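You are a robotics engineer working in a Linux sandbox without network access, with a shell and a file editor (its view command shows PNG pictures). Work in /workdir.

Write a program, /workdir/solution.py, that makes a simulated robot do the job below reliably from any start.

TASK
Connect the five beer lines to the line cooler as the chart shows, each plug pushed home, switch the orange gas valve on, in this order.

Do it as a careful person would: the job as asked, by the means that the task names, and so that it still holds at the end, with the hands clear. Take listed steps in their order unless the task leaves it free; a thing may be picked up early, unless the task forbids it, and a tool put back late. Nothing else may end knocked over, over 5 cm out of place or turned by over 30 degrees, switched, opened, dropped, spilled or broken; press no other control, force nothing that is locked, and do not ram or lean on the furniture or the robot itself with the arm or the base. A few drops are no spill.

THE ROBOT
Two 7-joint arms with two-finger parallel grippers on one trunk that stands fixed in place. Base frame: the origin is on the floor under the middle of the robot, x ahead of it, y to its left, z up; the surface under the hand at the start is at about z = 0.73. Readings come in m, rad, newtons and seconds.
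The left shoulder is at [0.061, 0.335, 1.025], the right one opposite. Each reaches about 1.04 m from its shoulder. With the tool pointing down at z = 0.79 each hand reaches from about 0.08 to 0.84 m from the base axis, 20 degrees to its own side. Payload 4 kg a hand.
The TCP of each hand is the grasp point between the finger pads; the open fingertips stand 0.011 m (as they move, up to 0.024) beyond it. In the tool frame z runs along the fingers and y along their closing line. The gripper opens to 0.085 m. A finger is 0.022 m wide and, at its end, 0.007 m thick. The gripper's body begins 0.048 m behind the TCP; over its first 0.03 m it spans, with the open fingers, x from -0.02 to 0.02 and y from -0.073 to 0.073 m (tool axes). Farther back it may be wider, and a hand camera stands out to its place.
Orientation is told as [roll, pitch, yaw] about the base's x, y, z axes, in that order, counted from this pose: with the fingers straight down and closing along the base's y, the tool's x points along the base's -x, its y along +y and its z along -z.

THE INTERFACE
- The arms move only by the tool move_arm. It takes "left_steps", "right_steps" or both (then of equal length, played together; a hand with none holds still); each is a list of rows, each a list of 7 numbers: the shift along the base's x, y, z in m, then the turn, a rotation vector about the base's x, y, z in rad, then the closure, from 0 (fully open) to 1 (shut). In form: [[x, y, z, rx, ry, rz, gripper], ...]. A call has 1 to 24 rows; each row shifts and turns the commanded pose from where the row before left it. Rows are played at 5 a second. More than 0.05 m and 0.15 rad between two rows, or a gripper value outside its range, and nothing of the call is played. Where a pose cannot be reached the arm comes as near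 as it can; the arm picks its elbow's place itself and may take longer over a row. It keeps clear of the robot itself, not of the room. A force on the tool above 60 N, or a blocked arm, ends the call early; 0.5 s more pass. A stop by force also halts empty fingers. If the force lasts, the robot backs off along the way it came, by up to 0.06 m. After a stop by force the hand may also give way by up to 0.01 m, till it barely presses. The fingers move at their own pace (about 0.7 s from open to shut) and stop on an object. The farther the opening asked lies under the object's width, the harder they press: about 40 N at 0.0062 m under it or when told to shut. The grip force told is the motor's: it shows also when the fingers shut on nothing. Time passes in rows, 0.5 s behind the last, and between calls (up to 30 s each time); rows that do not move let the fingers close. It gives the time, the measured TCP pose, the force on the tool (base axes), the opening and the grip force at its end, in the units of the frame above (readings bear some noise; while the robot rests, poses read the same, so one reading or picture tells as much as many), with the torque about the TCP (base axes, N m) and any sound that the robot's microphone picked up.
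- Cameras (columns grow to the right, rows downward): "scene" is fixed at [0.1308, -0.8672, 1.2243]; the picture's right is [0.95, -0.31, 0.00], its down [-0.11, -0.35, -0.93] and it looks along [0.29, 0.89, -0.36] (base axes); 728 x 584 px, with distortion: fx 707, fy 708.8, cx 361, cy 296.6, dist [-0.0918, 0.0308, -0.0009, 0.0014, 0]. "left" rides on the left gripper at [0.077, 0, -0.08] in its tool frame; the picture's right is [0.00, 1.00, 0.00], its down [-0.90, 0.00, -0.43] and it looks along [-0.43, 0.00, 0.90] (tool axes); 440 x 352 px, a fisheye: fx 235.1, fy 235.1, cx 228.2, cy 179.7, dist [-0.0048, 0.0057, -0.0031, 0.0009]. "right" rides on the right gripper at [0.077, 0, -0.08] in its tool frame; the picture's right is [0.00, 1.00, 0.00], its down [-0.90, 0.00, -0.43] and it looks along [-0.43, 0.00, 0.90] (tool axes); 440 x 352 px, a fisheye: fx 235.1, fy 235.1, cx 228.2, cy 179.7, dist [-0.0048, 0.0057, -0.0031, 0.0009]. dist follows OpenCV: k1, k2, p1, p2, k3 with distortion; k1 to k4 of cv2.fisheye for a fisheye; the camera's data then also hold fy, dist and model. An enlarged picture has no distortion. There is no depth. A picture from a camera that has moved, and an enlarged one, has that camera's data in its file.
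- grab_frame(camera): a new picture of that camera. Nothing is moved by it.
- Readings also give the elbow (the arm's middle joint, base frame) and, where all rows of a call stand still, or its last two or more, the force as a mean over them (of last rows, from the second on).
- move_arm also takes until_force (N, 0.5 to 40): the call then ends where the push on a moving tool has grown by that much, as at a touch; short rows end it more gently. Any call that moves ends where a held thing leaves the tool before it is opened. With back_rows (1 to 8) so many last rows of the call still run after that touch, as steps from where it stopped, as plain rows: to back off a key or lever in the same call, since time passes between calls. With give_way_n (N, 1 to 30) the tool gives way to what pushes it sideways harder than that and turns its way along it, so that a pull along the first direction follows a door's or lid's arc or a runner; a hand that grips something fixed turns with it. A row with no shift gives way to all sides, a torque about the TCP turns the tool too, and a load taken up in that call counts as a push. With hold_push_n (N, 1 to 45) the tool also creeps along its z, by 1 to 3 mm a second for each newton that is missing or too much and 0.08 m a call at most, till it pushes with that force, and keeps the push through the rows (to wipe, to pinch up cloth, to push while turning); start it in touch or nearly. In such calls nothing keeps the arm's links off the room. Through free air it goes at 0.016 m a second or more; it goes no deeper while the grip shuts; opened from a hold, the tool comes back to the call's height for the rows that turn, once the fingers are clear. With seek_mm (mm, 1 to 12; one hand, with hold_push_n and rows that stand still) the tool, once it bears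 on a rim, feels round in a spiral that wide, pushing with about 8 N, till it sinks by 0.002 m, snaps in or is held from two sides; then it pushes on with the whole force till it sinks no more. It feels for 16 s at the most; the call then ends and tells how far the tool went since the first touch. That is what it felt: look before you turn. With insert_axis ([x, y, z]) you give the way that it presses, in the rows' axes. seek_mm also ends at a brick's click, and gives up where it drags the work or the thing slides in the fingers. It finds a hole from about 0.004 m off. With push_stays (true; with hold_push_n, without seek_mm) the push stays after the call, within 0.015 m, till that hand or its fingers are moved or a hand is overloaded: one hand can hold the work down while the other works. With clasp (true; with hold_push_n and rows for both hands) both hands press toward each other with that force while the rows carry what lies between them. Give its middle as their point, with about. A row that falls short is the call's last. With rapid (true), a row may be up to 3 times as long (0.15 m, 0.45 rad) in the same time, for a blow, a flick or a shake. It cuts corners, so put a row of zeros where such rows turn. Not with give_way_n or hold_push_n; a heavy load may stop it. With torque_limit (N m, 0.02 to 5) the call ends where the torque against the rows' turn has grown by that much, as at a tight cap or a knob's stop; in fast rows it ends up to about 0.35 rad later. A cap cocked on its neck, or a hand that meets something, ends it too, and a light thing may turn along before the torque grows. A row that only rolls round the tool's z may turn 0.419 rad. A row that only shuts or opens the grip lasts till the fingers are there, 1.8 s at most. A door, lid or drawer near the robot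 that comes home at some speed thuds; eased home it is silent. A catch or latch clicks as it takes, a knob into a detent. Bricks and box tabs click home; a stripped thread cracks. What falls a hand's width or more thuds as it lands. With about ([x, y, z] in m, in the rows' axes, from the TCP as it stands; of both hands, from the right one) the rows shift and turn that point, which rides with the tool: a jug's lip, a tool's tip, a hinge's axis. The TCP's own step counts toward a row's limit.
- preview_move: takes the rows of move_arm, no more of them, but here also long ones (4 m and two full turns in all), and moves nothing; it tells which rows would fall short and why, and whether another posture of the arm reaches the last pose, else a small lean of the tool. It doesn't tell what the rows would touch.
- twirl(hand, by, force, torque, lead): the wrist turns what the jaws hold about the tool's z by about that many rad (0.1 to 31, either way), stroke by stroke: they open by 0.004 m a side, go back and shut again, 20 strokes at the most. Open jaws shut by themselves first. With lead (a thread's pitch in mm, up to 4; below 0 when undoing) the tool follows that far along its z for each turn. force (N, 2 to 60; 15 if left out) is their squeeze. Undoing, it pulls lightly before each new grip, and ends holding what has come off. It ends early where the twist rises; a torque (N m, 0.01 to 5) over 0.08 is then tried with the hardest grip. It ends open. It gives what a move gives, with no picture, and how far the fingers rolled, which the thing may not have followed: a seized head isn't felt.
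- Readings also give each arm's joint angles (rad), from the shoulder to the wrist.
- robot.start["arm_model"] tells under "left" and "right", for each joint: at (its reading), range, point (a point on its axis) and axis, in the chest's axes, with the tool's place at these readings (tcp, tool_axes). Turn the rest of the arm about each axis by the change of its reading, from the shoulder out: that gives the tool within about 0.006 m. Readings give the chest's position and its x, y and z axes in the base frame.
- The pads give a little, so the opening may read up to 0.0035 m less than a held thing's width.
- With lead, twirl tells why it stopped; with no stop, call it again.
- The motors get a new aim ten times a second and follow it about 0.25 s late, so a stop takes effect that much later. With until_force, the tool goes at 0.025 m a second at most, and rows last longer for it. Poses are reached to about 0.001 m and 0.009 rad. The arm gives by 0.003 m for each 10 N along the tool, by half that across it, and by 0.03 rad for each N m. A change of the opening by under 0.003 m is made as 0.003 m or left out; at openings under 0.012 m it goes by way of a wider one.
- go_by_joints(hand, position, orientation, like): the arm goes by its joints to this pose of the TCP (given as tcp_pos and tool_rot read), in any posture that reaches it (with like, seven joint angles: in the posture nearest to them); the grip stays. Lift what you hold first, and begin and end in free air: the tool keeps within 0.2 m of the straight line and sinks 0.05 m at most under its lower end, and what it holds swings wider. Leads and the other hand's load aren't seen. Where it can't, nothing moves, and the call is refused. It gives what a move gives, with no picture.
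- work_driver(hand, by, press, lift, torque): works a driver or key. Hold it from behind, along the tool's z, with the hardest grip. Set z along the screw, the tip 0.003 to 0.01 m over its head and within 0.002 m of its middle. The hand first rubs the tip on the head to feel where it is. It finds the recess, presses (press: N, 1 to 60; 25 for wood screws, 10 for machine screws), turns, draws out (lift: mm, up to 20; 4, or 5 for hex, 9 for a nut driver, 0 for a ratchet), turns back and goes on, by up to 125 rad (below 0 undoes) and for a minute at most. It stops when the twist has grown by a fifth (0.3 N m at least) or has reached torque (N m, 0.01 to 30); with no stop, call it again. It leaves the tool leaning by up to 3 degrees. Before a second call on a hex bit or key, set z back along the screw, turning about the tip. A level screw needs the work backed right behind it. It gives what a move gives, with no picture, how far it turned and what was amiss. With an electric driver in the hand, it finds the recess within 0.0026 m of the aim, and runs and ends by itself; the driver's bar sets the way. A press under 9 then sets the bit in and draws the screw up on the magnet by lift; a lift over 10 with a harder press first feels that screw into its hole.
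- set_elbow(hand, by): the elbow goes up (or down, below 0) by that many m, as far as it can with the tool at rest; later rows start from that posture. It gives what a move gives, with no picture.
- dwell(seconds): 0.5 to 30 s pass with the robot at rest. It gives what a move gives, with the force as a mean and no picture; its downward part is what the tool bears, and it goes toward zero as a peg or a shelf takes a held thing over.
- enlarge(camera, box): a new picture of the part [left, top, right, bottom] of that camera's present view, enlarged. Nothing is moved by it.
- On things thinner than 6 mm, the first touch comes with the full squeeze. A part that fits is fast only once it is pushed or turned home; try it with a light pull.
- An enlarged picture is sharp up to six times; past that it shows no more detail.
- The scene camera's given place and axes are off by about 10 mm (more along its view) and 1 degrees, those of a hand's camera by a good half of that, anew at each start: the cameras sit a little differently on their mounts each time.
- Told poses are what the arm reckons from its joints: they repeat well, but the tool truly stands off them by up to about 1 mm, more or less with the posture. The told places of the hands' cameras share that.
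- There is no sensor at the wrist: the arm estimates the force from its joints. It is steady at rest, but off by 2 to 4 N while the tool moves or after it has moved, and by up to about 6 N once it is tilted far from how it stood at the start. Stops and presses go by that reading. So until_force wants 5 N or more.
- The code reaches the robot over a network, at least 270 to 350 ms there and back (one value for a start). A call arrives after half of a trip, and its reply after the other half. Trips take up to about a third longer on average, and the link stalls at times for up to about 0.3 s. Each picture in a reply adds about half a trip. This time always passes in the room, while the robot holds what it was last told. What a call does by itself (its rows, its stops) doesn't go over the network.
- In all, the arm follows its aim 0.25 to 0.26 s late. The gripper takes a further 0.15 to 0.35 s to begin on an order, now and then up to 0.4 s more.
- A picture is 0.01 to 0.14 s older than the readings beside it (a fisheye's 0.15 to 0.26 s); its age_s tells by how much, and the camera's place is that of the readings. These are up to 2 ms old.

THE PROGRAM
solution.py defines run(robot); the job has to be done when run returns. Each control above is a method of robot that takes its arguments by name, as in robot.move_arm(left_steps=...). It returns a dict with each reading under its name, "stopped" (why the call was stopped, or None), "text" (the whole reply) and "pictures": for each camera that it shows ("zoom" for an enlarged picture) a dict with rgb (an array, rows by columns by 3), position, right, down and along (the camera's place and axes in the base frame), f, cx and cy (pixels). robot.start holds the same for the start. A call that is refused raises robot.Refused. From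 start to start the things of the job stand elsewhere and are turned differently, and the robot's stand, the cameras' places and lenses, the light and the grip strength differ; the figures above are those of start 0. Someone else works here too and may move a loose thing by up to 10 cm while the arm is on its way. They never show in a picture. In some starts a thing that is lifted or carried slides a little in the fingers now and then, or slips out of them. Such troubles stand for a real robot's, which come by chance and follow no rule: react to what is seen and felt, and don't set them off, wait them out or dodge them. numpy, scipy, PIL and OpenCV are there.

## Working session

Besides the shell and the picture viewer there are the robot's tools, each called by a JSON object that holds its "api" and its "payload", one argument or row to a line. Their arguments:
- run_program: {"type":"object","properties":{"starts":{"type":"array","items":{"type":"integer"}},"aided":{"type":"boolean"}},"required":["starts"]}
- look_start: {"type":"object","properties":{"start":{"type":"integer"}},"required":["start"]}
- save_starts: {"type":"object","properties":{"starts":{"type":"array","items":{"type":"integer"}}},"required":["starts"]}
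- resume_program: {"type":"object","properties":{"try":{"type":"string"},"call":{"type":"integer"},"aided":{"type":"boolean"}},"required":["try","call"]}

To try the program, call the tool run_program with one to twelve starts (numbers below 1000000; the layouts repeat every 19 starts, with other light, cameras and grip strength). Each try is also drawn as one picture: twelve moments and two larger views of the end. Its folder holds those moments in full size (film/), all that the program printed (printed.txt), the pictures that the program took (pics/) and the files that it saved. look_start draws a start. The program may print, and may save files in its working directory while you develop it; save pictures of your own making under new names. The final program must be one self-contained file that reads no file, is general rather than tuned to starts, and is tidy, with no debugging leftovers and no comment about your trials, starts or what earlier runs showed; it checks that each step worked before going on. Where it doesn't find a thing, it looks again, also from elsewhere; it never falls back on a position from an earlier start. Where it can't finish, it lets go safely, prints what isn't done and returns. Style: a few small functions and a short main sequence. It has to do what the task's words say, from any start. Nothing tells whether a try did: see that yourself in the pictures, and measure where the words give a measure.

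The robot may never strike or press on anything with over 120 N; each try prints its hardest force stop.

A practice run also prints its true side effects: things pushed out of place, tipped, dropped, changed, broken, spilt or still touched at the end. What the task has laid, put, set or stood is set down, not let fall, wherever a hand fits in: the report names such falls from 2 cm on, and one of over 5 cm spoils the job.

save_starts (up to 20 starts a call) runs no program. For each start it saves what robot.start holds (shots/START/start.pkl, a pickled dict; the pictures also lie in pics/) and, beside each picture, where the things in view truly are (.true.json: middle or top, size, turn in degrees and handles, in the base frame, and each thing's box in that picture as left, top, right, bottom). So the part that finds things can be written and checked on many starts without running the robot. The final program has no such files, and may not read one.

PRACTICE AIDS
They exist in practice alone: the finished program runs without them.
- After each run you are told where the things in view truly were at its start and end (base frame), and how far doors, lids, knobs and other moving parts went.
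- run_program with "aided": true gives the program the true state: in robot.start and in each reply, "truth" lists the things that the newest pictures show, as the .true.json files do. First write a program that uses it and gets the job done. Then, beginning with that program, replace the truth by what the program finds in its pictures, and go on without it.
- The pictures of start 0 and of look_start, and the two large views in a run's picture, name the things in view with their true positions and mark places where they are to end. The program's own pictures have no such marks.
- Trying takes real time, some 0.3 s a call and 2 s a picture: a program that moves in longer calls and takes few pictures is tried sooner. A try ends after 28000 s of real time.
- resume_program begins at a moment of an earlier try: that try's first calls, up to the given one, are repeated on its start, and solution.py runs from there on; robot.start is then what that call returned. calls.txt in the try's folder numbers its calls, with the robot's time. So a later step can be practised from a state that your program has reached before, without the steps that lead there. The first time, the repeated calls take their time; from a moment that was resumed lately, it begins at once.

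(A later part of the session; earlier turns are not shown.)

```bash
cd /workdir/src; cat e_valve.py dev.py m_resume.py build.sh; cat ../tools/off.py ../tools/digest.py ../tools/resume.py ../tools/show.py; ls ../runs; nproc; free -g
```

```text
# ---------------------------------------------------------------- the gas valve

Valve = namedtuple("Valve", "pivot yaw")
HANDLE_STENCIL = ((-32, 32, (0, 3, 6), 1.0), (-32, 32, (14, 18), -0.6), (40, 46, (0, 3, 6), -0.4),
                  (-46, -40, (0, 3, 6), -0.4))


def warmth(view):
    """For each pixel, from 0 to 1, how surely it is orange or brass, also where glare has bleached it."""
    red, green, blue = np.moveaxis(view.rgb, -1, 0)
    warm = np.minimum(red - blue, 5 * (green - blue))
    return np.clip((warm - 0.12 * red - 12) / 20, 0, 1) * (red > 0.85 * green)


def spot_handle(cell, view):
    """The middle and the yaw (either way along it) of the top of the orange handle, or None."""
    def misses(values):
        inside = (HANDLE_LENGTH / 2, HANDLE_WIDTH / 2) - np.abs((places - values[:2]) @ level_axes(values[2])[:2, :2])
        return np.clip(0.5 + inside.min(1) / 0.004, 0, 1) - seen

    plan, points = view.plan(warmth(view), cell.counter + HANDLE_TOP)
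    for at, yaw, _ in matches(plan, 0, points, HANDLE_STENCIL, 0.75):
        if clearance(at, cell.units) > 0.03:
            near = np.linalg.norm(points - at, axis=-1) < 0.045
            places, seen = points[near][:, :2], cv2.GaussianBlur(plan, (0, 0), 1.0)[near]
            x, y, yaw = optimize.least_squares(misses, [at[0], at[1], yaw], x_scale=(1, 1, 30)).x
            return np.array([x, y, at[2]]), yaw
    return None


def sight_handle(cell, near, turn=-0.8):
    """The handle as seen from straight above, or None."""
    cell.travel(cell.right, overhead(near, attitude(cell.rail.yaw + turn, lean=-0.15), 0.25))
    return spot_handle(cell, cell.right.look(near, 0.2))


def find_valve(cell):
    """Looks for the handle beside the rail; its pivot is at the end that has the brass post under it."""
    hand, row = cell.right, cell.rail
    for back, side in ((0.1, -0.22), (0.15, -0.35), (0.15, -0.05), (0.05, -0.3), (0.15, 0.15)):
        place = row.middle - back * row.inward + side * row.left
        cell.travel(hand, facing(place, attitude(row.yaw, lean=0.15), 0.3))
        view = hand.look(place, 0.4)
        handle = spot_handle(cell, view)
        handle = handle and sight_handle(cell, handle[0])
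        if handle:
            ends = [Valve(handle[0] - (HANDLE_LENGTH / 2 - HANDLE_HEEL) * heading(yaw), yaw)
                    for yaw in (handle[1], handle[1] + np.pi)]
            posts = [view.warp(warmth(view), grid(end.pivot - 0.042 * UP, row.left, UP, 0.014, 0.02, 0.001)).mean()
                     for end in ends]
            print('POSTS', posts)
            if abs(posts[0] - posts[1]) > 0.1:
                return ends[np.argmax(posts)]
    raise CannotFinish("the gas valve was not found")


def on_handle(cell, yaw):
    """The pose that holds the handle when it points that way."""
    return Pose(cell.valve.pivot + 0.042 * heading(yaw) + (FINGERTIP - 0.013) * UP, attitude(yaw + np.pi))


def swing_handle(cell, aim, goal):
    """Swings the held handle from that yaw to the goal, making up for what the arm gives; then eases off."""
    hand = cell.right
    for _ in range(4):
        lag = (goal - yaw_of(hand.pose.at - cell.valve.pivot) + np.pi) % (2 * np.pi) - np.pi
        print('LAG', lag, hand.reply['right_ft_torque'])
        yaws = np.linspace(aim, aim + lag, int(abs(lag) / 0.08) + 2)[1:]
        if lag < 0.01 or not hand.play([on_handle(cell, yaw) for yaw in yaws]):
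            break
        aim += lag
    hand.play([hand.pose] * 2)


def switch_on(cell):
    """Turns the handle a quarter turn to the left, toward ON, until it is seen to stand there."""
    hand, on = cell.right, cell.valve.yaw + np.pi / 2
    cell.travel(cell.left, resting(cell.left, -1))
    for attempt in range(5):
        handle = sight_handle(cell, cell.valve.pivot + 0.015 * heading(on - np.pi / 4), -0.8 + 0.3 * attempt)
        if not handle:
            continue
        to_go = (on - handle[1] + np.pi / 4) % np.pi - np.pi / 4
        print('LEFT', to_go)
        if to_go < 0.06:
            return
        hand.opening = 0.036
        cell.travel(hand, hover(on_handle(cell, on - to_go), 0.04))
        if hand.move(on_handle(cell, on - to_go), guard=7):
            hand.grip(0)
            if abs(hand.gap - HANDLE_WIDTH) < 0.005:
                swing_handle(cell, on - to_go, on + 0.02)
        hand.grip(0.036)
        hand.move(hover(hand.aim, 0.05), settle=True)
    raise CannotFinish("the gas valve is not on")


# ---- development tracing
import pickle as _pk, sys as _sys, re as _re
np.set_printoptions(precision=4, suppress=True, linewidth=200)
_N = [0]
_T = {'truth': {}}
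_look, _play, _rearrange = Hand.look, Hand.play, Hand.rearrange
def _who():
    f = _sys._getframe(2)
    while f.f_code.co_name in ('move', 'travel', 'grip', 'park', 'play', '<lambda>', 'g'): f = f.f_back
    return f.f_code.co_name
_cinit = Cell.__init__
def _cinit2(self, robot): _cinit(self, robot); _T['cell'] = self
Cell.__init__ = _cinit2
def _state():
    c = _T['cell']
    if c.rail is None or c.cooler is None: return None
    return dict(rows=[(r.middle, r.yaw, r.pitch) for r in (c.cooler, c.rail)], fixtures=[tuple(b) for b in c.fixtures], filled=[(s.row is c.rail, s.number, s.colour) for s in c.filled], shoulders=[h.shoulder for h in c.hands], mounts=[h.mount for h in c.hands], valve=c.valve and tuple(c.valve), last_seen=dict(c.last_seen))
def _look2(self, *a, **k):
    v = _look(self, *a, **k); _N[0] += 1
    name = f'v{_N[0]:03d}_{_who()}'; v.name = name
    _pk.dump(dict(picture=v.picture, tool=v.tool_axes, mount=self.mount, hand=self.name, pose=tuple(self.pose), gap=self.gap, truth=_T.get('last'), cell=_state()), open(name + '.pkl', 'wb'))
    print('  PIC', name, 'call', _T.get('n'))
    return v
def _swivel(self):
    p = self.pose; a = unit(p.at - WRIST * p.axes[:, 2] - self.shoulder); up = unit(UP - a * a[2]); v = np.array(self.reply[self.name + '_elbow']) - self.shoulder
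    return round(float(np.arctan2(v @ np.cross(up, a) * np.sign(self.shoulder[1]), v @ up)), 2)
def _say(self, who, n, goal):
    l = self.reply
    extra = '|'.join(x for x in l['text'].split('\n') if not x.startswith(('time', 'left_', 'right_', 'chest', 'left joints', 'right joints', 'stopped', 'stops so far')))
    print(f"   m{_T.get('n')} {l['time']} {who} {self.name[0]} n{n}", self.pose.at, np.round(angles_of(self.pose.axes), 2), 'e', np.round(1000 * (self.pose.at - goal.at), 1), 'F', self.force, self.gap, 'sw', _swivel(self), np.round(l[self.name + '_joint angles'], 1) if who in ('rearrange', 'find_plug', 'carry', 'close_in') else '', (l['stopped'] or '')[:90], extra[:260])
def _play2(self, poses, **k):
    r = _play(self, poses, **k); _say(self, _who(), len(poses), poses[-1]); return r
def _rearrange2(self, pose):
    _rearrange(self, pose); _say(self, 'rearrange', 0, pose)
Hand.look, Hand.play, Hand.rearrange = _look2, _play2, _rearrange2
class _R:
    def __init__(s, r): s._r = r; _T['n'] = 0
    def __getattr__(s, k):
        v = getattr(s._r, k)
        if k in ('start', 'Refused'): return v
        def call(**kw):
            try: rep = v(**kw)
            except s._r.Refused as e: print('REFUSED', k, e); raise
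            _T['n'] += 1
            if rep.get('truth') and rep.get('pictures'): _T['last'] = rep['truth']
            return rep
        return call
def _trace(name, show=lambda r, *a: r):
    f = globals()[name]
    def g(*a, **k):
        r = f(*a, **k); print(' ', name, '->', show(r, *a)); return r
    globals()[name] = g
def _err(plug, colour):
    t = [x for x in _T.get('last') or [] if x['name'] == colour + ' plug']
    if not t: return ''
    x = min(t, key=lambda x: np.linalg.norm(plug.at + .005 * plug.axis - x['centre']))
    return f"err {np.round(1000 * (plug.at + .005 * plug.axis - x['centre']), 1)} tilt {x.get('tilt')}"
def _pl(p): return f"{p.at} yaw {np.degrees(yaw_of(p.axis)):.0f} rise {np.degrees(np.arcsin(p.axis[2])):.1f}"
_trace('find_plug', lambda r, cell, s, *a: _pl(r[0]) + ' ' + _err(r[0], s.colour))
_trace('close_in', lambda r, cell, s, *a: r and _pl(r[0]) + ' ' + _err(r[0], s.colour) + f' grasp {np.round(angles_of(r[1].pose.axes), 2)}')
_trace('seize', lambda r, *a: r)
_trace('measure_held', lambda r, pose, view, colour, held, *a: r and f"{r.at} lean {np.arcsin(r.axis[2]):.3f} d {np.round(1000 * (r.at - held.at), 1)} {np.arcsin(r.axis[2]) - np.arcsin(held.axis[2]):.3f} " + _err(in_hand(pose, r), colour))
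_trace('find_valve', lambda r, *a: (r, [(t['pivot'], t['now']) for t in _T.get('last') or [] if 'valve' in t['name']]))
_trace('spot_handle')
_run = run
import builtins as _b
_LOG = []
def print(*a):
    _LOG.append(' '.join(str(x) for x in a))
def run(robot):
    if 'arm_model' in robot.start: _pk.dump(dict(arm_model=robot.start['arm_model'], pictures={h: dict(f=p['f'], cx=p['cx'], cy=p['cy'], shape=p['rgb'].shape) for h, p in robot.start['pictures'].items()}), open('start_info.pkl', 'wb'))
    try: _run(_R(robot))
    finally:
        open('log.txt', 'w').write('\n'.join(_LOG) + '\n')
        _b.print('\n'.join([l[:150] for l in _LOG if l.startswith(('FAILED', 'SUCCESS', 'REFUSED', '=== AMISS', 'Not done'))]))
        _b.print('takes', sum(l.startswith('  find_plug') for l in _LOG), 'rims', sum(l.startswith('RIM') for l in _LOG), 'heard', [h for l in _LOG for h in _re.findall(r'heard: ([a-z, ]+)', l) if h.strip() != 'snap'])



def run(robot):
    import base64
    s, model, pics = _pk.loads(base64.b64decode("gASVbw0AAAAAAAB9lCiMBHJvd3OUXZQojBZudW1weS5fY29yZS5tdWx0aWFycmF5lIwMX3JlY29uc3RydWN0lJOUjAVudW1weZSMB25kYXJyYXmUk5RLAIWUQwFilIeUUpQoSwFLA4WUaAaMBWR0eXBllJOUjAJmOJSJiIeUUpQoSwOMATyUTk5OSv////9K/////0sAdJRiiUMYZsB76ruP3j9FOCAD4uTOP5n2kdG9o+g/lHSUYmgDjAZzY2FsYXKUk5RoD4wCZjiUiYiHlFKUKEsDaBNOTk5K/////0r/////SwB0lGJDCClJKsBTOXY/lIaUUpRHP6mZmZmZmZqHlGgFaAhLAIWUaAqHlFKUKEsBSwOFlGgSiUMYGwGbrjeO3j/dC6Hg/T+5v4uzLS83pOg/lHSUYmgYaBtDCKFxek50m3U/lIaUUpRHP664UeuFHriHlGWMCGZpeHR1cmVzlF2UKGgFaAhLAIWUaAqHlFKUKEsBSwOFlGgSiUMYyNYlILHd1z8Cb2PMjOXTv7qTS0hSUug/lHSUYmgFaAhLAIWUaAqHlFKUKEsBSwNLA4aUaBKJQ0i1/LVb5hx7v5FbIQ7S/++/AAAAAAAAAACRWyEO0v/vP2/8tVvmHHu/AAAAAAAAAAAAAAAAAAAAAAAAAAAAAAAAAAAAAAAA8D+UdJRiaAVoCEsAhZRoCoeUUpQoSwFLA4WUaBKJQxg730+Nl26iP/p+arx0k4g/WDm0yHa+nz+UdJRih5RoBWgISwCFlGgKh5RSlChLAUsDhZRoEolDGMiZQivQQ+M/dnFVI6Ah4j/FtuoDNSbqP5R0lGJoBWgISwCFlGgKh5RSlChLAUsDSwOGlGgSiUNIH9jRApSy2T8LSyhb0j/Wv1Y5HK+DHOs/cyPIW2pM7b/0Bmng4M/Fvx/SDKHkTNc/IW1wrjM4kj+REaIol4Dtv7RP4lpvwNi/lHSUYmgFaAhLAIWUaAqHlFKUKEsBSwOFlGgSiUMYi2zn+6nxwj8AAAAAAADAP1pkO99Pjac/lHSUYoeUZYwGZmlsbGVklF2UKIlLBIwFZ3JlZW6Uh5SJSwOMA3JlZJSHlIhoGGgPjAJpOJSJiIeUUpQoSwNoE05OTkr/////Sv////9LAHSUYkMIAwAAAAAAAACUhpRSlGhVh5SJSwCMBGJsdWWUh5SIaBhoW0MIAQAAAAAAAACUhpRSlGhXh5RljAlzaG91bGRlcnOUXZQoaAVoCEsAhZRoCoeUUpQoSwFLA4WUaBKJQxgdyeU/pN+uP71SliGOddU/9bnaiv1l8D+UdJRiaAVoCEsAhZRoCoeUUpQoSwFLA4WUaBKJQxifPCzUmuatP/mgZ7Pqc9W/9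bnaiv1l8D+UdJRiZYwGbW91bnRzlF2UKGgFaAhLAIWUaAqHlFKUKEsBSwaFlGgSiUMwE26MFSRwaD+gtzHNdVJ1P09bs+gsfHS/ZwE4kbaxcr+hsgHvwbMzvwqFlocLx1O/lHSUYmgFaAhLAIWUaAqHlFKUKEsBSwaFlGgSiUMwLpECk/3eX7/AIVX7wwhwPy+dMBznV38/aRvUEisvg7/RlRnGCVGAPwc1wLYw9YO/lHSUYmWMBXZhbHZllGgFaAhLAIWUaAqHlFKUKEsBSwOFlGgSiUMYMoQ4sC/g1z86XkutX17Vv7C8p9cUSOk/lHSUYmgYaBtDCPLFmUcYPfk/lIaUUpSGlIwJbGFzdF9zZWVulH2UKIwGeWVsbG93lGgFaAhLAIWUaAqHlFKUKEsBSwOFlGgSiUMYDGWgy9Ko1z/yB8a4T8LePwf+uw+9mec/lHSUYmhhaAVoCEsAhZRoCoeUUpQoSwFLA4WUaBKJQxjlLcllAN3aP4YXpQjWMdI/B/67D72Z5z+UdJRijAZwdXJwbGWUaAVoCEsAhZRoCoeUUpQoSwFLA4WUaBKJQxjuWn11aTnVPzvCvxtRS9U/B/67D72Z5z+UdJRiaFdoBWgISwCFlGgKh5RSlChLAUsDhZRoEolDGCWOX92kudc/EXwnbo3Vq78H/rsPvZnnP5R0lGJoVWgFaAhLAIWUaAqHlFKUKEsBSwOFlGgSiUMYGL/EbGWQ2D/uM/X1LFCSPwf+uw+9mec/lHSUYnV1fZQojARsZWZ0lH2UKIwCYXSUXZQoRz+i22G7BfrsRz+83S8an753R7/SebutwJgLRz/4VNQCSzPbRz+evZAY51eTRz/4NKIznA6/R0AGfx6OYIBzZYwFcmFuZ2WUXZQoXZQoR8AIb0SRKYiQR0AIb0SRKYiQZV2UKEfAAZfG+9Jz1kdAAZfG+9Jz1mVdlChHwAhvRJEpiJBHQAhvRJEpiJBlXZQoRz+h37k4m1IAR0AEPu9eyAx0ZV2UKEfACG9EkSmIkEdACG9EkSmIkGVdlChHwABWGRFI/aBHQABWGRFI/aBlXZQoR8AIb0SRKYiQR0AIb0SRKYiQZWWMBXBvaW50lF2UKF2UKEc/rrhR64UeuEc/1R64UeuFH0e/wG9pRGc4HWVdlChHP67SiM5wOvtHP9V3MY/FBIFHAAAAAAAAAABlXZQoRz+1h5Pdl/YrRz/V0U47zTWoRz/KwIMSbpeNZV2UKEc/uw8nuy/sV0c/1WBBiTdLx0c/2sVtXPqs2mVdlChHP9NATqSowVVHP9C6xxDLKV9HP9oCdSVGCqZlXZQoRz/ZqfvnbItERz/NG3F1jiGWRz/ZnoPkJa7mZV2UKEc/2aa1Cw8nu0c/zQsPJ7sv7Ec/zcxj8UEgXGVljARheGlzlF2UKF2UKEcAAAAAAAAAAEcAAAAAAAAAAEe/8AAAAAAAAGVdlChHP6LXcxj8UEhHP+/6Q/5ckdFHAAAAAAAAAABlXZQoRz+8xj8UEgW8R79wyylenhsJRz/vzGPxQSBcZV2UKEc/1Fh5Pdl/Y0c/7lK9PDYRNEe/oGJN0vGp/GVdlChHP+5E0BOpKjBHv9RvaURnOB1Hv62yLQ5WBBllXZQoRz/Udfb9If8uRz/uUeuFHrhSR79gYk3S8an8ZV2UKEe/RvAGjbi6x0e/XyEtdzGPxUe/8AAAAAAAAGVljAZzbGlkZXOUXZQoiYmJiYmJiWWMA3RjcJRdlChHP9mlEZzgdfdHP80BOpKjBVNHP7c+qzZ6D5FljAl0b29sX2F4ZXOUXZQoXZQoR7/wAAAAAAAAR79xNATqSowVRz9G8AaNuLrHZV2UKEe/cTQE6kqMFUc/8AAAAAAAAEe/XyEtdzGPxWVdlChHv0bwBo24usdHv18hLXcxj8VHv/AAAAAAAABlZXWMBXJpZ2h0lH2UKGizXZQoR7/VER8MNMGpRz/TYT0xubZwR7/vaQV9F4LURz/2jABT4tYkRz/QFcpsoDxLRz/49l/YraufR0AEDwhGH58CZWi1XZQoXZQoR8AIb0SRKYiQR0AIb0SRKYiQZV2UKEfAAZfG+9Jz1kdAAZfG+9Jz1mVdlChHwAhvRJEpiJBHQAhvRJEpiJBlXZQoRz+h37k4m1IAR0AEPu9eyAx0ZV2UKEfACG9EkSmIkEdACG9EkSmIkGVdlChHwABWGRFI/aBHQABWGRFI/aBlXZQoR8AIb0SRKYiQR0AIb0SRKYiQZWVovl2UKF2UKEc/rrhR64UeuEe/1R64UeuFH0e/wG9pRGc4HWVdlChHP63Zf2K2rn1Hv9VyR0U47zVHAAAAAAAAAABlXZQoRz+9l/YraufVR7/XIS13MY/FRz/Js9B8hLXdZV2UKEc/xe0ojOcDs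Ee/2BvaURnOB0c/2c4HX2/SIGVdlChHP9V8G9pRGc5Hv8/Lkjopx3pHP9nF1jiGWUtlXZQoRz/a8an752yLR7/HvnbItDlYRz/Zs9B8hLXdZV2UKEc/2vGp++dsi0e/x7sv7FbV0Ec/zfpD/lyR0WVlaMddlChdlChHAAAAAAAAAABHAAAAAAAAAABHP/AAAAAAAABlXZQoRz/Ur08NhE0BRz/uSBbwBo25RwAAAAAAAAAAZV2UKEe/0hE0BOpKjEc/uK2rn1WbPUe/7otDlYEGJWVdlChHv+JI6Kcd5ptHP+kImgJ1JUZHP8++dsi0OVhlXZQoR7/pysCDEm6YR7/i8AaNuLrHRz+EeuFHrhR7ZV2UKEe/4vDYRNATqUc/6crAgxJumEe/Sjbi6xxDLWVdlChHv1BiTdLxqfxHPyo24uscQy1HP/AAAAAAAABlZWjQXZQoiYmJiYmJiWVo0l2UKEc/2vTw2ETQFEe/x7sv7FbV0Ec/t5Pdl/Yra2Vo1F2UKF2UKEe/8AAAAAAAAEc/Sjbi6xxDLUe/UGJN0vGp/GVdlChHP0o24uscQy1HP/AAAAAAAABHvyo24uscQy1lXZQoRz9QYk3S8an8R78qNuLrHEMtR7/wAAAAAAAAZWV1dX2UKIwEbGVmdJR9lCiMAWaUR0BtYzMzMzMzjAJjeJRHQGyGZmZmZmaMAmN5lEdAZnZmZmZmZowFc2hhcGWUTWABTbgBSwOHlHWMBXJpZ2h0lH2UKGj9R0BtYzMzMzMzaP5HQGyGZmZmZmZo/0dAZnZmZmZmZmoAAQAATWABTbgBSwOHlHV1h5Qu"))
    robot.start.update(arm_model=model, pictures={h: dict(p, rgb=np.zeros(p['shape'])) for h, p in pics.items()})
    robot.start.setdefault('chest position', [0, 0, 1.0247])
    c = cell = Cell(robot)
    c.cooler, c.rail = [Row(*r) for r in s['rows']]; c.fixtures = [Box(*b) for b in s['fixtures']]
    c.filled = {Socket(c.rail if r else c.cooler, n, col) for r, n, col in s['filled']}; c.last_seen = s['last_seen']; c.valve = Valve(*s['valve'])
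    for h, m, sh in zip(c.hands, s['mounts'], s['shoulders']): h.mount = m; h.shoulder = sh
    c.left.opening = WIDE_GAP
    lines = {col: (Socket(c.cooler, p, col), Socket(c.rail, i, col)) for i, (col, p) in enumerate(zip(COLOURS, (1, 3, 0, 4, 2)))}
    try:
        half = [col for col in lines if sum(x in c.filled for x in lines[col]) == 1]
        for col in half:
            for x in lines[col]:
                if x not in c.filled: print('=== SOCKET', col, x.hole); connect(cell, x)
        if 1 > 1:
            connect_lines(cell, {col: l for col, l in lines.items() if l[0] not in c.filled})
            check_lines(cell, lines); switch_on(cell)
        print('SUCCESS')
    except CannotFinish as e:
        print('FAILED', e)
    for hand in cell.hands:
        cell.travel(hand, resting(hand, 1))
cd /workdir/src; cat a_base.py b_cell.py c_plugs.py d_moves.py $(ls e_valve.py 2>/dev/null) ${1:-m_main.py} dev.py > ../solution.py; python3 -c "import ast;ast.parse(open('/workdir/solution.py').read())"
import pickle, numpy as np, sys, glob, os, cv2
np.set_printoptions(precision=4,suppress=True,linewidth=200)
def load_src(parts='a_base b_cell c_plugs d_moves e_valve'):
    g={}
    for p in parts.split():
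        f=f'/workdir/src/{p}.py'
        if os.path.exists(f): exec(compile(open(f).read(),f,'exec'),g)
    return g
G=load_src(); globals().update({k:v for k,v in G.items() if not k.startswith('__')})
def view(path):
    d=pickle.load(open(glob.glob(path+'*')[0] if not path.endswith('.pkl') else path,'rb'))
    v=View(d['picture'],d['tool'],d['mount']); v.d=d; v.name=os.path.basename(path); return v
def sheet(ims,cols,S=440,out='/workdir/v/a.png',names=None):
    o=[]
    for i,a in enumerate(ims):
        a=np.clip(a,0,255).astype(np.uint8)
        if a.ndim==2: a=np.dstack([a]*3)
        k=S/max(a.shape[:2]); a=cv2.resize(np.ascontiguousarray(a),None,fx=k,fy=k,interpolation=cv2.INTER_AREA if k<1 else cv2.INTER_LINEAR)
        b=np.zeros((S,S,3),np.uint8); b[:min(S,a.shape[0]),:min(S,a.shape[1])]=a[:S,:S]
        if names: cv2.putText(b,str(names[i]),(3,S-5),0,0.45,(255,255,255),1)
        o.append(b)
    while len(o)%cols: o.append(np.zeros_like(o[0]))
    cv2.imwrite(out,np.vstack([np.hstack(o[i:i+cols]) for i in range(0,len(o),cols)])[...,::-1])
def cell_from(v):
    s=v.d['cell']; c=Cell.__new__(Cell); c.cooler,c.rail=[Row(*r) for r in s['rows']]; c.fixtures=[Box(*b) for b in s['fixtures']]
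    c.filled={Socket(c.rail if r else c.cooler,n,col) for r,n,col in s['filled']}; c.last_seen={}; c.misses=[]
    c.left,c.right=c.hands=[Hand.__new__(Hand) for _ in range(2)]
    for h,sh in zip(c.hands,s['shoulders']): h.shoulder=sh
    return c
"""digest.py RUN [from view] [to view]: one line per attempt."""
import sys,re
run=sys.argv[1]; lo=int(sys.argv[2]) if len(sys.argv)>2 else 0; hi=int(sys.argv[3]) if len(sys.argv)>3 else 999
out=[];cur='';n=0;nf=0
def flush():
    global cur
    if cur and lo<=n<=hi: print(cur)
    cur=''
for l in open(f'/workdir/runs/{run}/log.txt'):
    l=l.rstrip()
    if m:=re.match(r'  PIC v(\d+)_(\w+) call (\d+)',l): n=int(m[1]); call=m[3]; nf+=m[2]=='find_plug'; continue
    if l.startswith('==='): flush(); cur=re.sub(r'\[ ?[\d.]+ +([-\d.]+).*',lambda m:m[1][:5],l); flush()
    elif m:=re.match(r'  find_plug -> \[(.*?)\] yaw (\S+) rise \S+ ?(?:err \[(.*?)\] tilt (\S+))?',l):
        flush(); p=[float(x) for x in m[1].split()]; e=[round(float(x)) for x in (m[3] or '').split()]
        cur=f' v{n}/c{call}{"("+str(nf)+" looks)" if nf>1 else ""} {p[0]:.3f},{p[1]:.3f} y{m[2]}'+(f' ERR{e} t{m[4]}' if e and max(map(abs,e))>3 else ''); nf=0
    elif l.startswith('  close_in -> None'): cur+=' CI-None'
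    elif m:=re.match(r'  close_in -> \[(.*?)\] yaw (\S+) rise (\S+) ?(?:err \[(.*?)\] tilt \S+)? grasp \[(.*?)\]',l):
        e=[round(float(x)) for x in (m[4] or '').split()]; z=float(m[1].split()[2])
        cur+=f' ci'+(f' z+{1000*z-737.5:.0f}' if z>0.74 else '')+(f' r{m[3]}' if abs(float(m[3]))>3 else '')+(f' ERR{e}' if e and max(map(abs,e))>2 else '')+(f' flip{m[5].split()[2]}' if float(m[5].split()[2])<0 else '')
    elif m:=re.match(r'WAYS \[\((.*?)\)',l): cur+=' w('+m[1].replace(' ','').replace('0.0,','0,')+')'
    elif l.startswith('PULL'): cur+=' '+re.sub(r'(\.\d\d)\d+',r'\1',re.sub(r' +',' ',l))
    elif l.startswith('  seize -> False'): cur+=' SEIZE-F'
    elif m:=re.match(r'SLID \[(.*?)\] ?(?:err \[(.*?)\])?',l):
        d=[round(float(x)) for x in m[1].split()]; e=[round(float(x)) for x in (m[2] or '').split()]
        cur+=' h'+(f'{d}' if max(map(abs,d))>1 else '')+(f'ERR{e}' if e and max(map(abs,e))>2 else '')
    elif l.startswith('  measure_held -> None'): cur+='-None'
    elif l.startswith('RIM'): cur+=' '+re.sub(r' +',' ',l)
    elif m:=re.match(r'PUSHED \[ *(\S+).* (\w+)$',l): cur+=f' push{m[1]} {m[2]}'
    elif l.startswith(('FAILED','SUCCESS','REFUSED','Not done','LEFT','LAG','NOTE')): flush(); print(l)
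    elif m:=re.match(r'HOME (\w+) \[(.*?)\] (.*)',l): cur+=f' {m[1][:3]}{float(m[2].split()[0]):+.1f}'+(m[3] if float(re.findall(r'[\d.]+',m[3])[0])>0.1 else '')
    elif m:=re.match(r'   m\d+ \S+ (\w+) (\w) n(\d+) .* F \[.*?\] (\S+) sw',l):
        if m[1]=='seize' and m[3]=='3' and not 0.014<float(m[4])<0.0155: cur+=f' gap{1000*float(m[4]):.0f}'
        if (h:=re.search(r'heard: ([a-z, ]+)',l)) and h[1].strip()!='snap': cur+=f' HEARD({h[1].strip()} in {m[1]})'
        if 'left the tool' in l: cur+=f' LOST({m[1]})'
        elif 'stopped in' in l and m[1] not in ('enter',): cur+=f' STOP({m[1]})'
        if 'out of reach' in l: cur+=f' REACH({m[1]})'
flush()
"""resume.py RUNDIR VIEWNUM [sockets to do]: builds a solution.py that goes on from the moment of that view."""
import sys,glob,pickle,re,os,subprocess,base64,numpy as np
run,n=sys.argv[1],int(sys.argv[2]); count=int(sys.argv[3]) if len(sys.argv)>3 else 99
f=glob.glob(f'/workdir/runs/{run}/v{n:03d}_*')[0]; d=pickle.load(open(f,'rb'))
k=int(run.split('start')[1]); p=f'/workdir/runs/{run}/start_info.pkl'
S=pickle.load(open(p if os.path.exists(p) else f'/workdir/shots/{k%19}/start.pkl','rb'))
pics={h:dict(f=S['pictures'][h]['f'],cx=S['pictures'][h]['cx'],cy=S['pictures'][h]['cy'],shape=S['pictures'][h].get('shape') or S['pictures'][h]['rgb'].shape) for h in ('left','right')}
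blob=base64.b64encode(pickle.dumps((d['cell'],S['arm_model'],pics))).decode()
open('/workdir/src/m_resume.py','w').write(f'''

def run(robot):
    import base64
    s, model, pics = _pk.loads(base64.b64decode("{blob}"))
    robot.start.update(arm_model=model, pictures={{h: dict(p, rgb=np.zeros(p['shape'])) for h, p in pics.items()}})
    robot.start.setdefault('chest position', [0, 0, 1.0247])
    c = cell = Cell(robot)
    c.cooler, c.rail = [Row(*r) for r in s['rows']]; c.fixtures = [Box(*b) for b in s['fixtures']]
    c.filled = {{Socket(c.rail if r else c.cooler, n, col) for r, n, col in s['filled']}}; c.last_seen = s['last_seen']; c.valve = Valve(*s['valve'])
    for h, m, sh in zip(c.hands, s['mounts'], s['shoulders']): h.mount = m; h.shoulder = sh
    c.left.opening = WIDE_GAP
    lines = {{col: (Socket(c.cooler, p, col), Socket(c.rail, i, col)) for i, (col, p) in enumerate(zip(COLOURS, (1, 3, 0, 4, 2)))}}
    try:
        half = [col for col in lines if sum(x in c.filled for x in lines[col]) == 1]
        for col in half:
            for x in lines[col]:
                if x not in c.filled: print('=== SOCKET', col, x.hole); connect(cell, x)
        if {count} > 1:
            connect_lines(cell, {{col: l for col, l in lines.items() if l[0] not in c.filled}})
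            check_lines(cell, lines); switch_on(cell)
        print('SUCCESS')
    except CannotFinish as e:
        print('FAILED', e)
    for hand in cell.hands:
        cell.travel(hand, resting(hand, 1))
''')
subprocess.run(['sh','/workdir/src/build.sh','m_resume.py'])
print([l for l in open(f'/workdir/runs/{run}/log.txt') if f'PIC v{n:03d}_' in l])
import sys; sys.path.insert(0,'/workdir/tools')
from off import *
S,C,d=int(sys.argv[1]),int(sys.argv[2]),sys.argv[3]
fs=[glob.glob(f'/workdir/runs/{d}/v{int(n):03d}_*')[0] for n in sys.argv[4:]]
sheet([view(f).rgb[::-1,::-1] for f in fs],C,S,names=[os.path.basename(f)[:-4] for f in fs])
002_start0
003_start0
004_start0
005_start0
006_start0
007_start2
007_start8
008_start0
009_start0
010_start0
010_start8
011_start0
011_start8
012_start0
012_start12
012_start15
012_start18
012_start3
012_start5
013_start15
014_start0
014_start11
014_start18
014_start3
014_start5
014_start7
2
               total        used        free      shared  buff/cache   available
Mem:               3           0           3           0           0           3
Swap:              0           0           0
```

```bash
cd /workdir; ls runs/014_start7 | head -20; ls runs/014_start7/film; for s in 7 3; do echo "#### $s"; python3 tools/digest.py 014_start$s | cut -c1-260; done
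```

```text
calls.txt
film
film.png
log.txt
pics
printed.txt
solution.py
start_info.pkl
v001_find_row.pkl
v002_find_row.pkl
v003_find_row.pkl
v004_survey_row.pkl
v005_survey_row.pkl
v006_survey_row.pkl
v007_survey_row.pkl
v008_find_valve.pkl
v009_sight_handle.pkl
v010_survey_row.pkl
v011_survey_row.pkl
v012_survey_row.pkl
00_0s.png
01_25s.png
02_54s.png
03_73s.png
04_97s.png
05_134s.png
06_173s.png
07_220s.png
08_292s.png
09_346s.png
10_449s.png
11_549s.png
#### 7
=== SOCKET red 0.190
 v22/c45 0.246,-0.091 y102 ci w(0,0,0,0.024) h h push-13.7 True
=== SOCKET red -0.03
 v26/c66 0.336,-0.049 y-53 PULL [ 0.33 -0.04 0.73] [ 2.22 0. -0. ] [-0.00 -0.05 0. ]
 v29/c78 0.326,-0.106 y-75 ci flip-0.67 w(0,0,0,0.024) h h push-13. True
=== SOCKET green 0.140
 v33/c100 0.375,-0.051 y65 ci w(0,0,0,0.024) h LOST(carry)
 v36/c111 0.370,-0.050 y71 ci w(0.03,0,0,0.019) h h[-2, 1, 0] RIM [-12.1 0.3 -0.3] push-20.1 True
=== SOCKET green -0.15
 v40/c132 0.428,-0.021 y-32 ci w(0.03,-0.012,0,0.024) h[2, 1, 4]ERR[-7, 8, 5] h[-4, 0, -2]ERR[-11, 1, 9]-None HEARD(thud in look_down)
 v56/c165(13 looks) 0.427,0.074 y26 ERR[2, -1, -7] t63 CI-None
 v58/c169 0.429,0.077 y16 ERR[4, 2, -7] t63 ci ERR[4, 2, -7] w(0.54,0.036,0,0.019) h[-3, 1, 4]ERR[-2, 0, -3] h[-4, 1, 2]ERR[-2, 0, -5]-None HEARD(thud in look_down)
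 v62/c184 0.461,-0.103 y-66
 v64/c188 0.461,-0.104 y-66
 v66/c192 0.461,-0.103 y-66
 v68/c196 0.461,-0.103 y-66
 v70/c200 0.461,-0.103 y-66
 v72/c204 0.461,-0.103 y-66
 v74/c208 0.461,-0.103 y-66
 v76/c212 0.461,-0.103 y-66
 v78/c216 0.461,-0.103 y-66
FAILED the green line could not be connected
#### 3
=== SOCKET red 0.189
 v27/c53 0.299,0.053 y102 ci w(0,0,0,0.024) h h push-15.2 True
=== SOCKET red -0.04
 v31/c74 0.337,0.061 y101 ci w(0,0,0,0.024) h h
 v35/c89 0.422,-0.049 y-26 ERR[2, -1, -4] t90 ci z+4 w(0.36,0,0,0.024) h h push-24.8 True
=== SOCKET green 0.139
 v39/c111 0.392,-0.005 y96 ci w(0.06,-0.024,0,0.024) h STOP(carry)
 v42/c125 0.431,0.013 y15 ci w(0.03,-0.012,0,0.024) h STOP(carry) STOP(lay_down)
 v45/c139 0.397,0.129 y36 ci w(0.33,0.036,0,0.019) STOP(seize) SEIZE-F
 v47/c147 0.423,0.111 y14 ci w(0.01,0,0,0.024) STOP(seize) h h LOST(enter) push-27.1 False gre-3.2[0.544, 0.246] gre-26.9[0.519, 0.081] gap0 gre-2.9[0.545, 0.249] gre-27.0[0.365, 0.083] gap0 gre+0.3[0.545, 0.173]
=== SOCKET green -0.16
 v56/c191 0.436,0.191 y52 ci w(0.09,-0.036,0,0.024) h h push-14. True
=== SOCKET blue 0.339
 v60/c212 0.460,0.303 y90 ci w(0.02,0,0,0.019) h h push-20.3 True
=== SOCKET blue -0.1
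 v64/c235 0.513,0.314 y-88 ERR[0, -10, 0] t90
 v70/c245(5 looks) 0.513,0.314 y91 PULL [0.42 0.12 0.73] [ 0.49 0. -0. ] [-0.09 -0.00 0. ] gap4
 v73/c257 0.500,0.290 y41 ci w(0.03,0,0,0.019) h h push-19.5 True
=== SOCKET purple 0.239
 v77/c278 0.407,0.347 y70 ci w(0.13,0.036,0,0.024) h h push-19.6 True
=== SOCKET purple -0.22
 v81/c302 0.365,0.378 y63 ci w(0.45,0.036,-0.03,0.019) h[-9, 0, -3]ERR[4, 8, -6]-None
 v84/c313 0.353,0.371 y59 ci w(0.25,0.036,-0.03,0.019) h[-13, 1, 0]ERR[4, 9, -6]-None
 v87/c324 0.338,0.361 y52 PULL [0.33 0.36 0.73] [ 0.9 0. -0. ] [ 0.02 -0.05 0. ]
 v90/c337 0.364,0.318 y46 ci w(0.25,0.036,0.03,0.019) h[-10, 1, -3]ERR[6, 8, -7]-None
 v93/c348 0.340,0.319 y52 ci w(0.02,0,0,0.019) h h
 v103/c373(7 looks) 0.495,0.186 y33 ERR[4, 3, -4] t78 PULL [0.45 0.16 0.73] [ 0.33 0. -0. ] [-0.05 -0.03 0. ] gap0
 v106/c385 0.504,0.206 y45 PULL [0.43 0.17 0.73] [ 0.04 0. -0. ] [-0.06 -0.06 0. ] gap0
 v109/c396 0.501,0.205 y35 PULL [0.32 0.18 0.73] [ 0.05 0. -0. ] [-0.07 -0.05 0. ] STOP(seize) gap0
 v112/c408 0.506,0.205 y46 PULL [0.42 0.16 0.73] [ 0.06 0. -0. ] [-0.04 -0.04 0. ] gap3
 v121/c429(7 looks) 0.498,0.141 y10 ci r-5.2 w(0.02,0,0,0.019) h h push-13.5 True
=== SOCKET yellow 0.289
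 v125/c449 0.333,0.273 y106 ci w(0.01,0,0,0.024) h h push-18.1 True
=== SOCKET yellow 0.02
 v129/c470 0.382,0.287 y143 ci z+4 r-11.6 w(0,0,0,0.024) h h[2, 0, 0] push-14.3 True blu+0.9 yel+0.8 pur+1.0 red+0.5 gre-2.5[0.274, 0.115] yel+1.4[0.139, 0.157] red-0.1[0.115, 0.142] blu+0.4[0.104, 0.125] gre+0.2[0.107, 0.111] pur+0.3[0.103, 0.114]
=== AMISS green 0.139
 gre-2.9[0.228, 0.109] gap0 gre-2.2[0.252, 0.104] gap0 gre-2.7[0.25, 0.098] gap0 gre-2.9[0.251, 0.107] gap0 gre-3.1[0.27, 0.099] gap0 gre-3.6[0.227, 0.107] gap0 gre-3.5[0.248, 0.113] gap0 gre-3.4[0.229, 0.107] gap0 gre-2.6[0.379, 0.086] gap0 gre-3.6[0.249, 0.1
FAILED the green line could not be connected
```

View /workdir/start0/pics/000_scene.png

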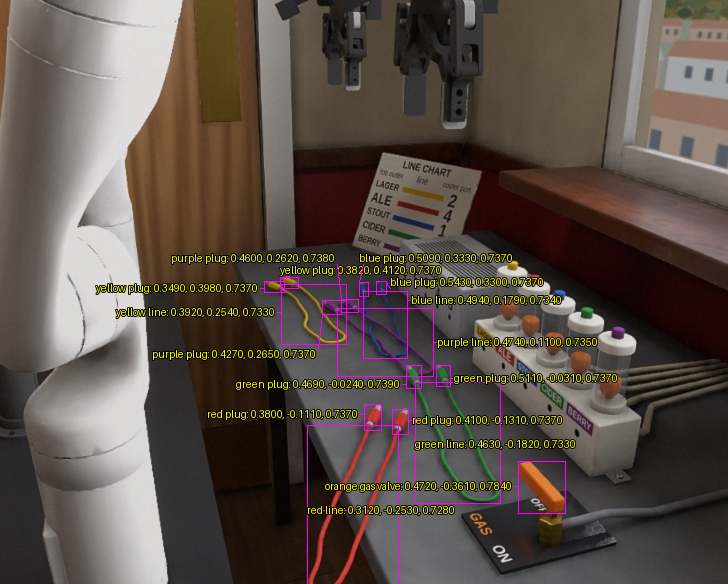

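```bash
cd /workdir; python3 tools/show.py 500 3 014_start7 62 63 58; cp v/a.png v/b.png; python3 tools/show.py 500 3 014_start3 39 42 45 47 103 104; grep -n "carry" runs/014_start3/log.txt | sed -n 4,9p | cut -c1-400; python3 tools/digest.py 014_start18 | cut -c1-250 | tail -22
```

```text
172:   m119 257.8 carry l n24 [0.4303 0.1256 0.8057] [-0.02 -0.02  0.35] e [-29.3 -14.2  15.7] F [ 1.  -7.9 -1.9] 0.0148 sw 0.22 [ 0.4  0.6 -0.4  2.2  1.4  0.4  1.2] stopped in row 22 (left hand): the force on the tool changed by as much as was asked; the  
194:   m133 297.6 carry l n13 [0.4309 0.1305 0.8066] [-0.02 -0.02  0.35] e [-29.4  -9.3  15.9] F [ 2.5 -6.9 -2.2] 0.0148 sw 0.24 [ 0.3  0.6 -0.4  2.2  1.4  0.4  1.2] stopped in row 11 (left hand): the force on the tool changed by as much as was asked; the  
228:   m154 352.0 carry l n9 [0.458  0.1409 0.7947] [0.01 0.   0.35] e [-0.2  1.1  0.8] F [-0.4 -2.  -1.7] 0.0148 sw 0.18 [ 0.4  0.6 -0.3  2.2  1.3  0.4  1.3]  
295:   m199 458.1 carry l n23 [ 0.4605 -0.1595  0.7894] [0.   0.   0.36] e [-0.6  0.7 -0.1] F [ 1.3 -1.6 -2.6] 0.0148 sw 0.39 [ 0.8  1.  -0.4  1.4  0.9  0.9  1.5]  
330:   m219 500.9 carry l n21 [0.4611 0.3402 0.7908] [ 0.01 -0.01  0.35] e [ 0.7  0.4 -0.3] F [ 0.2 -3.  -2.2] 0.0148 sw -0.3 [ 0.4  0.6  0.6  2.4  1.3 -0.4  1.9]  
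394:   m264 625.3 carry l n23 [ 0.4625 -0.0994  0.7903] [ 0.   -0.01  0.42] e [1.1 0.8 0.1] F [ 0.4 -1.7 -1.9] 0.0148 sw 0.44 [ 0.7  0.9 -0.5  1.6  1.2  0.8  1.3]  
=== SOCKET yellow 0.190
 v57/c210 0.232,0.238 y115 ci w(0,0,0,0.024) STOP(seize) h LOST(carry)
 v60/c221 0.232,0.238 y115 ci w(0,0,0,0.024) STOP(seize) h h push-11.5 True
=== SOCKET yellow -0.07
 v64/c241 0.260,0.282 y124 ci w(0,0,0,0.024) STOP(seize) h h push-10.6 True
=== SOCKET purple 0.140
 v68/c261 0.326,0.290 y81 ci w(0.11,-0.036,0,0.019) STOP(seize) h h push-11.5 True
=== SOCKET purple -0.31
 v72/c281 0.345,0.296 y69 ci w(0,0,0,0.024) h-None
 v75/c291 0.344,0.296 y70 ci w(0,0,0,0.024) h h[-11, 0, 3]ERR[-11, -1, 3]-None STOP(lay_down) REACH(look_down) REACH(look_down) REACH(look_down)
 v105/c345(27 looks) 0.401,-0.279 y-101 ERR[0, -1, -10] t59 PULL [ 0.40 -0.27 0.73] [ 1.37 0. -0. ] [-0.05 0.01 0. ]
 v108/c357 0.345,-0.269 y-108 ERR[-1, -1, -6] t71 ci ERR[-1, -1, -4] flip-0.63 w(0.08,0.024,0,0.024) hERR[0, -1, -4] REACH(carry) REACH(lay_down) REACH(let_go) REACH(take_plug) REACH(look_down)
 v111/c373 0.355,-0.274 y-44 ERR[1, -3, -12] t53 REACH(close_in) CI-None REACH(take_plug) REACH(look_down)
 v112/c378 0.355,-0.274 y-46 ERR[2, -2, -12] t53 CI-None
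 v114/c384 0.354,-0.273 y-45 ERR[1, -2, -12] t53 PULL [ 0.32 -0.24 0.73] [-0.68 0. -0. ] [-0.05 0.02 0. ] gap1
 v117/c395 0.340,-0.285 y-54 ERR[0, -2, -11] t56 REACH(close_in) CI-None
 v118/c398 0.341,-0.285 y-57 ERR[1, -2, -11] t56 ci r-14.7 ERR[2, -6, -12] flip-0.42 w(0,0,0,0.024) h[-9, 1, -2]ERR[-2, 0, -7]-None REACH(take_plug) REACH(look_down)
 v122/c411 0.338,-0.285 y-55 ERR[0, -2, -11] t56 REACH(look_down) PULL [ 0.31 -0.25 0.73] [-0.71 0. -0. ] [-0.05 0.01 0. ] REACH(pull_clear) SEIZE-F REACH(take_plug) REACH(look_down)
 v125/c425 0.339,-0.286 y-55 ERR[0, -3, -11] t56 ci ERR[1, -3, -11] flip-0.65 w(0,0,0,0.024) hERR[-1, -2, -12] REACH(carry) REACH(lay_down) REACH(let_go) REACH(take_plug) REACH(look_down)
 v128/c441 0.339,-0.292 y-24 ERR[0, -2, -8] t65 CI-None
FAILED the purple line could not be connected
 REACH(run)
```

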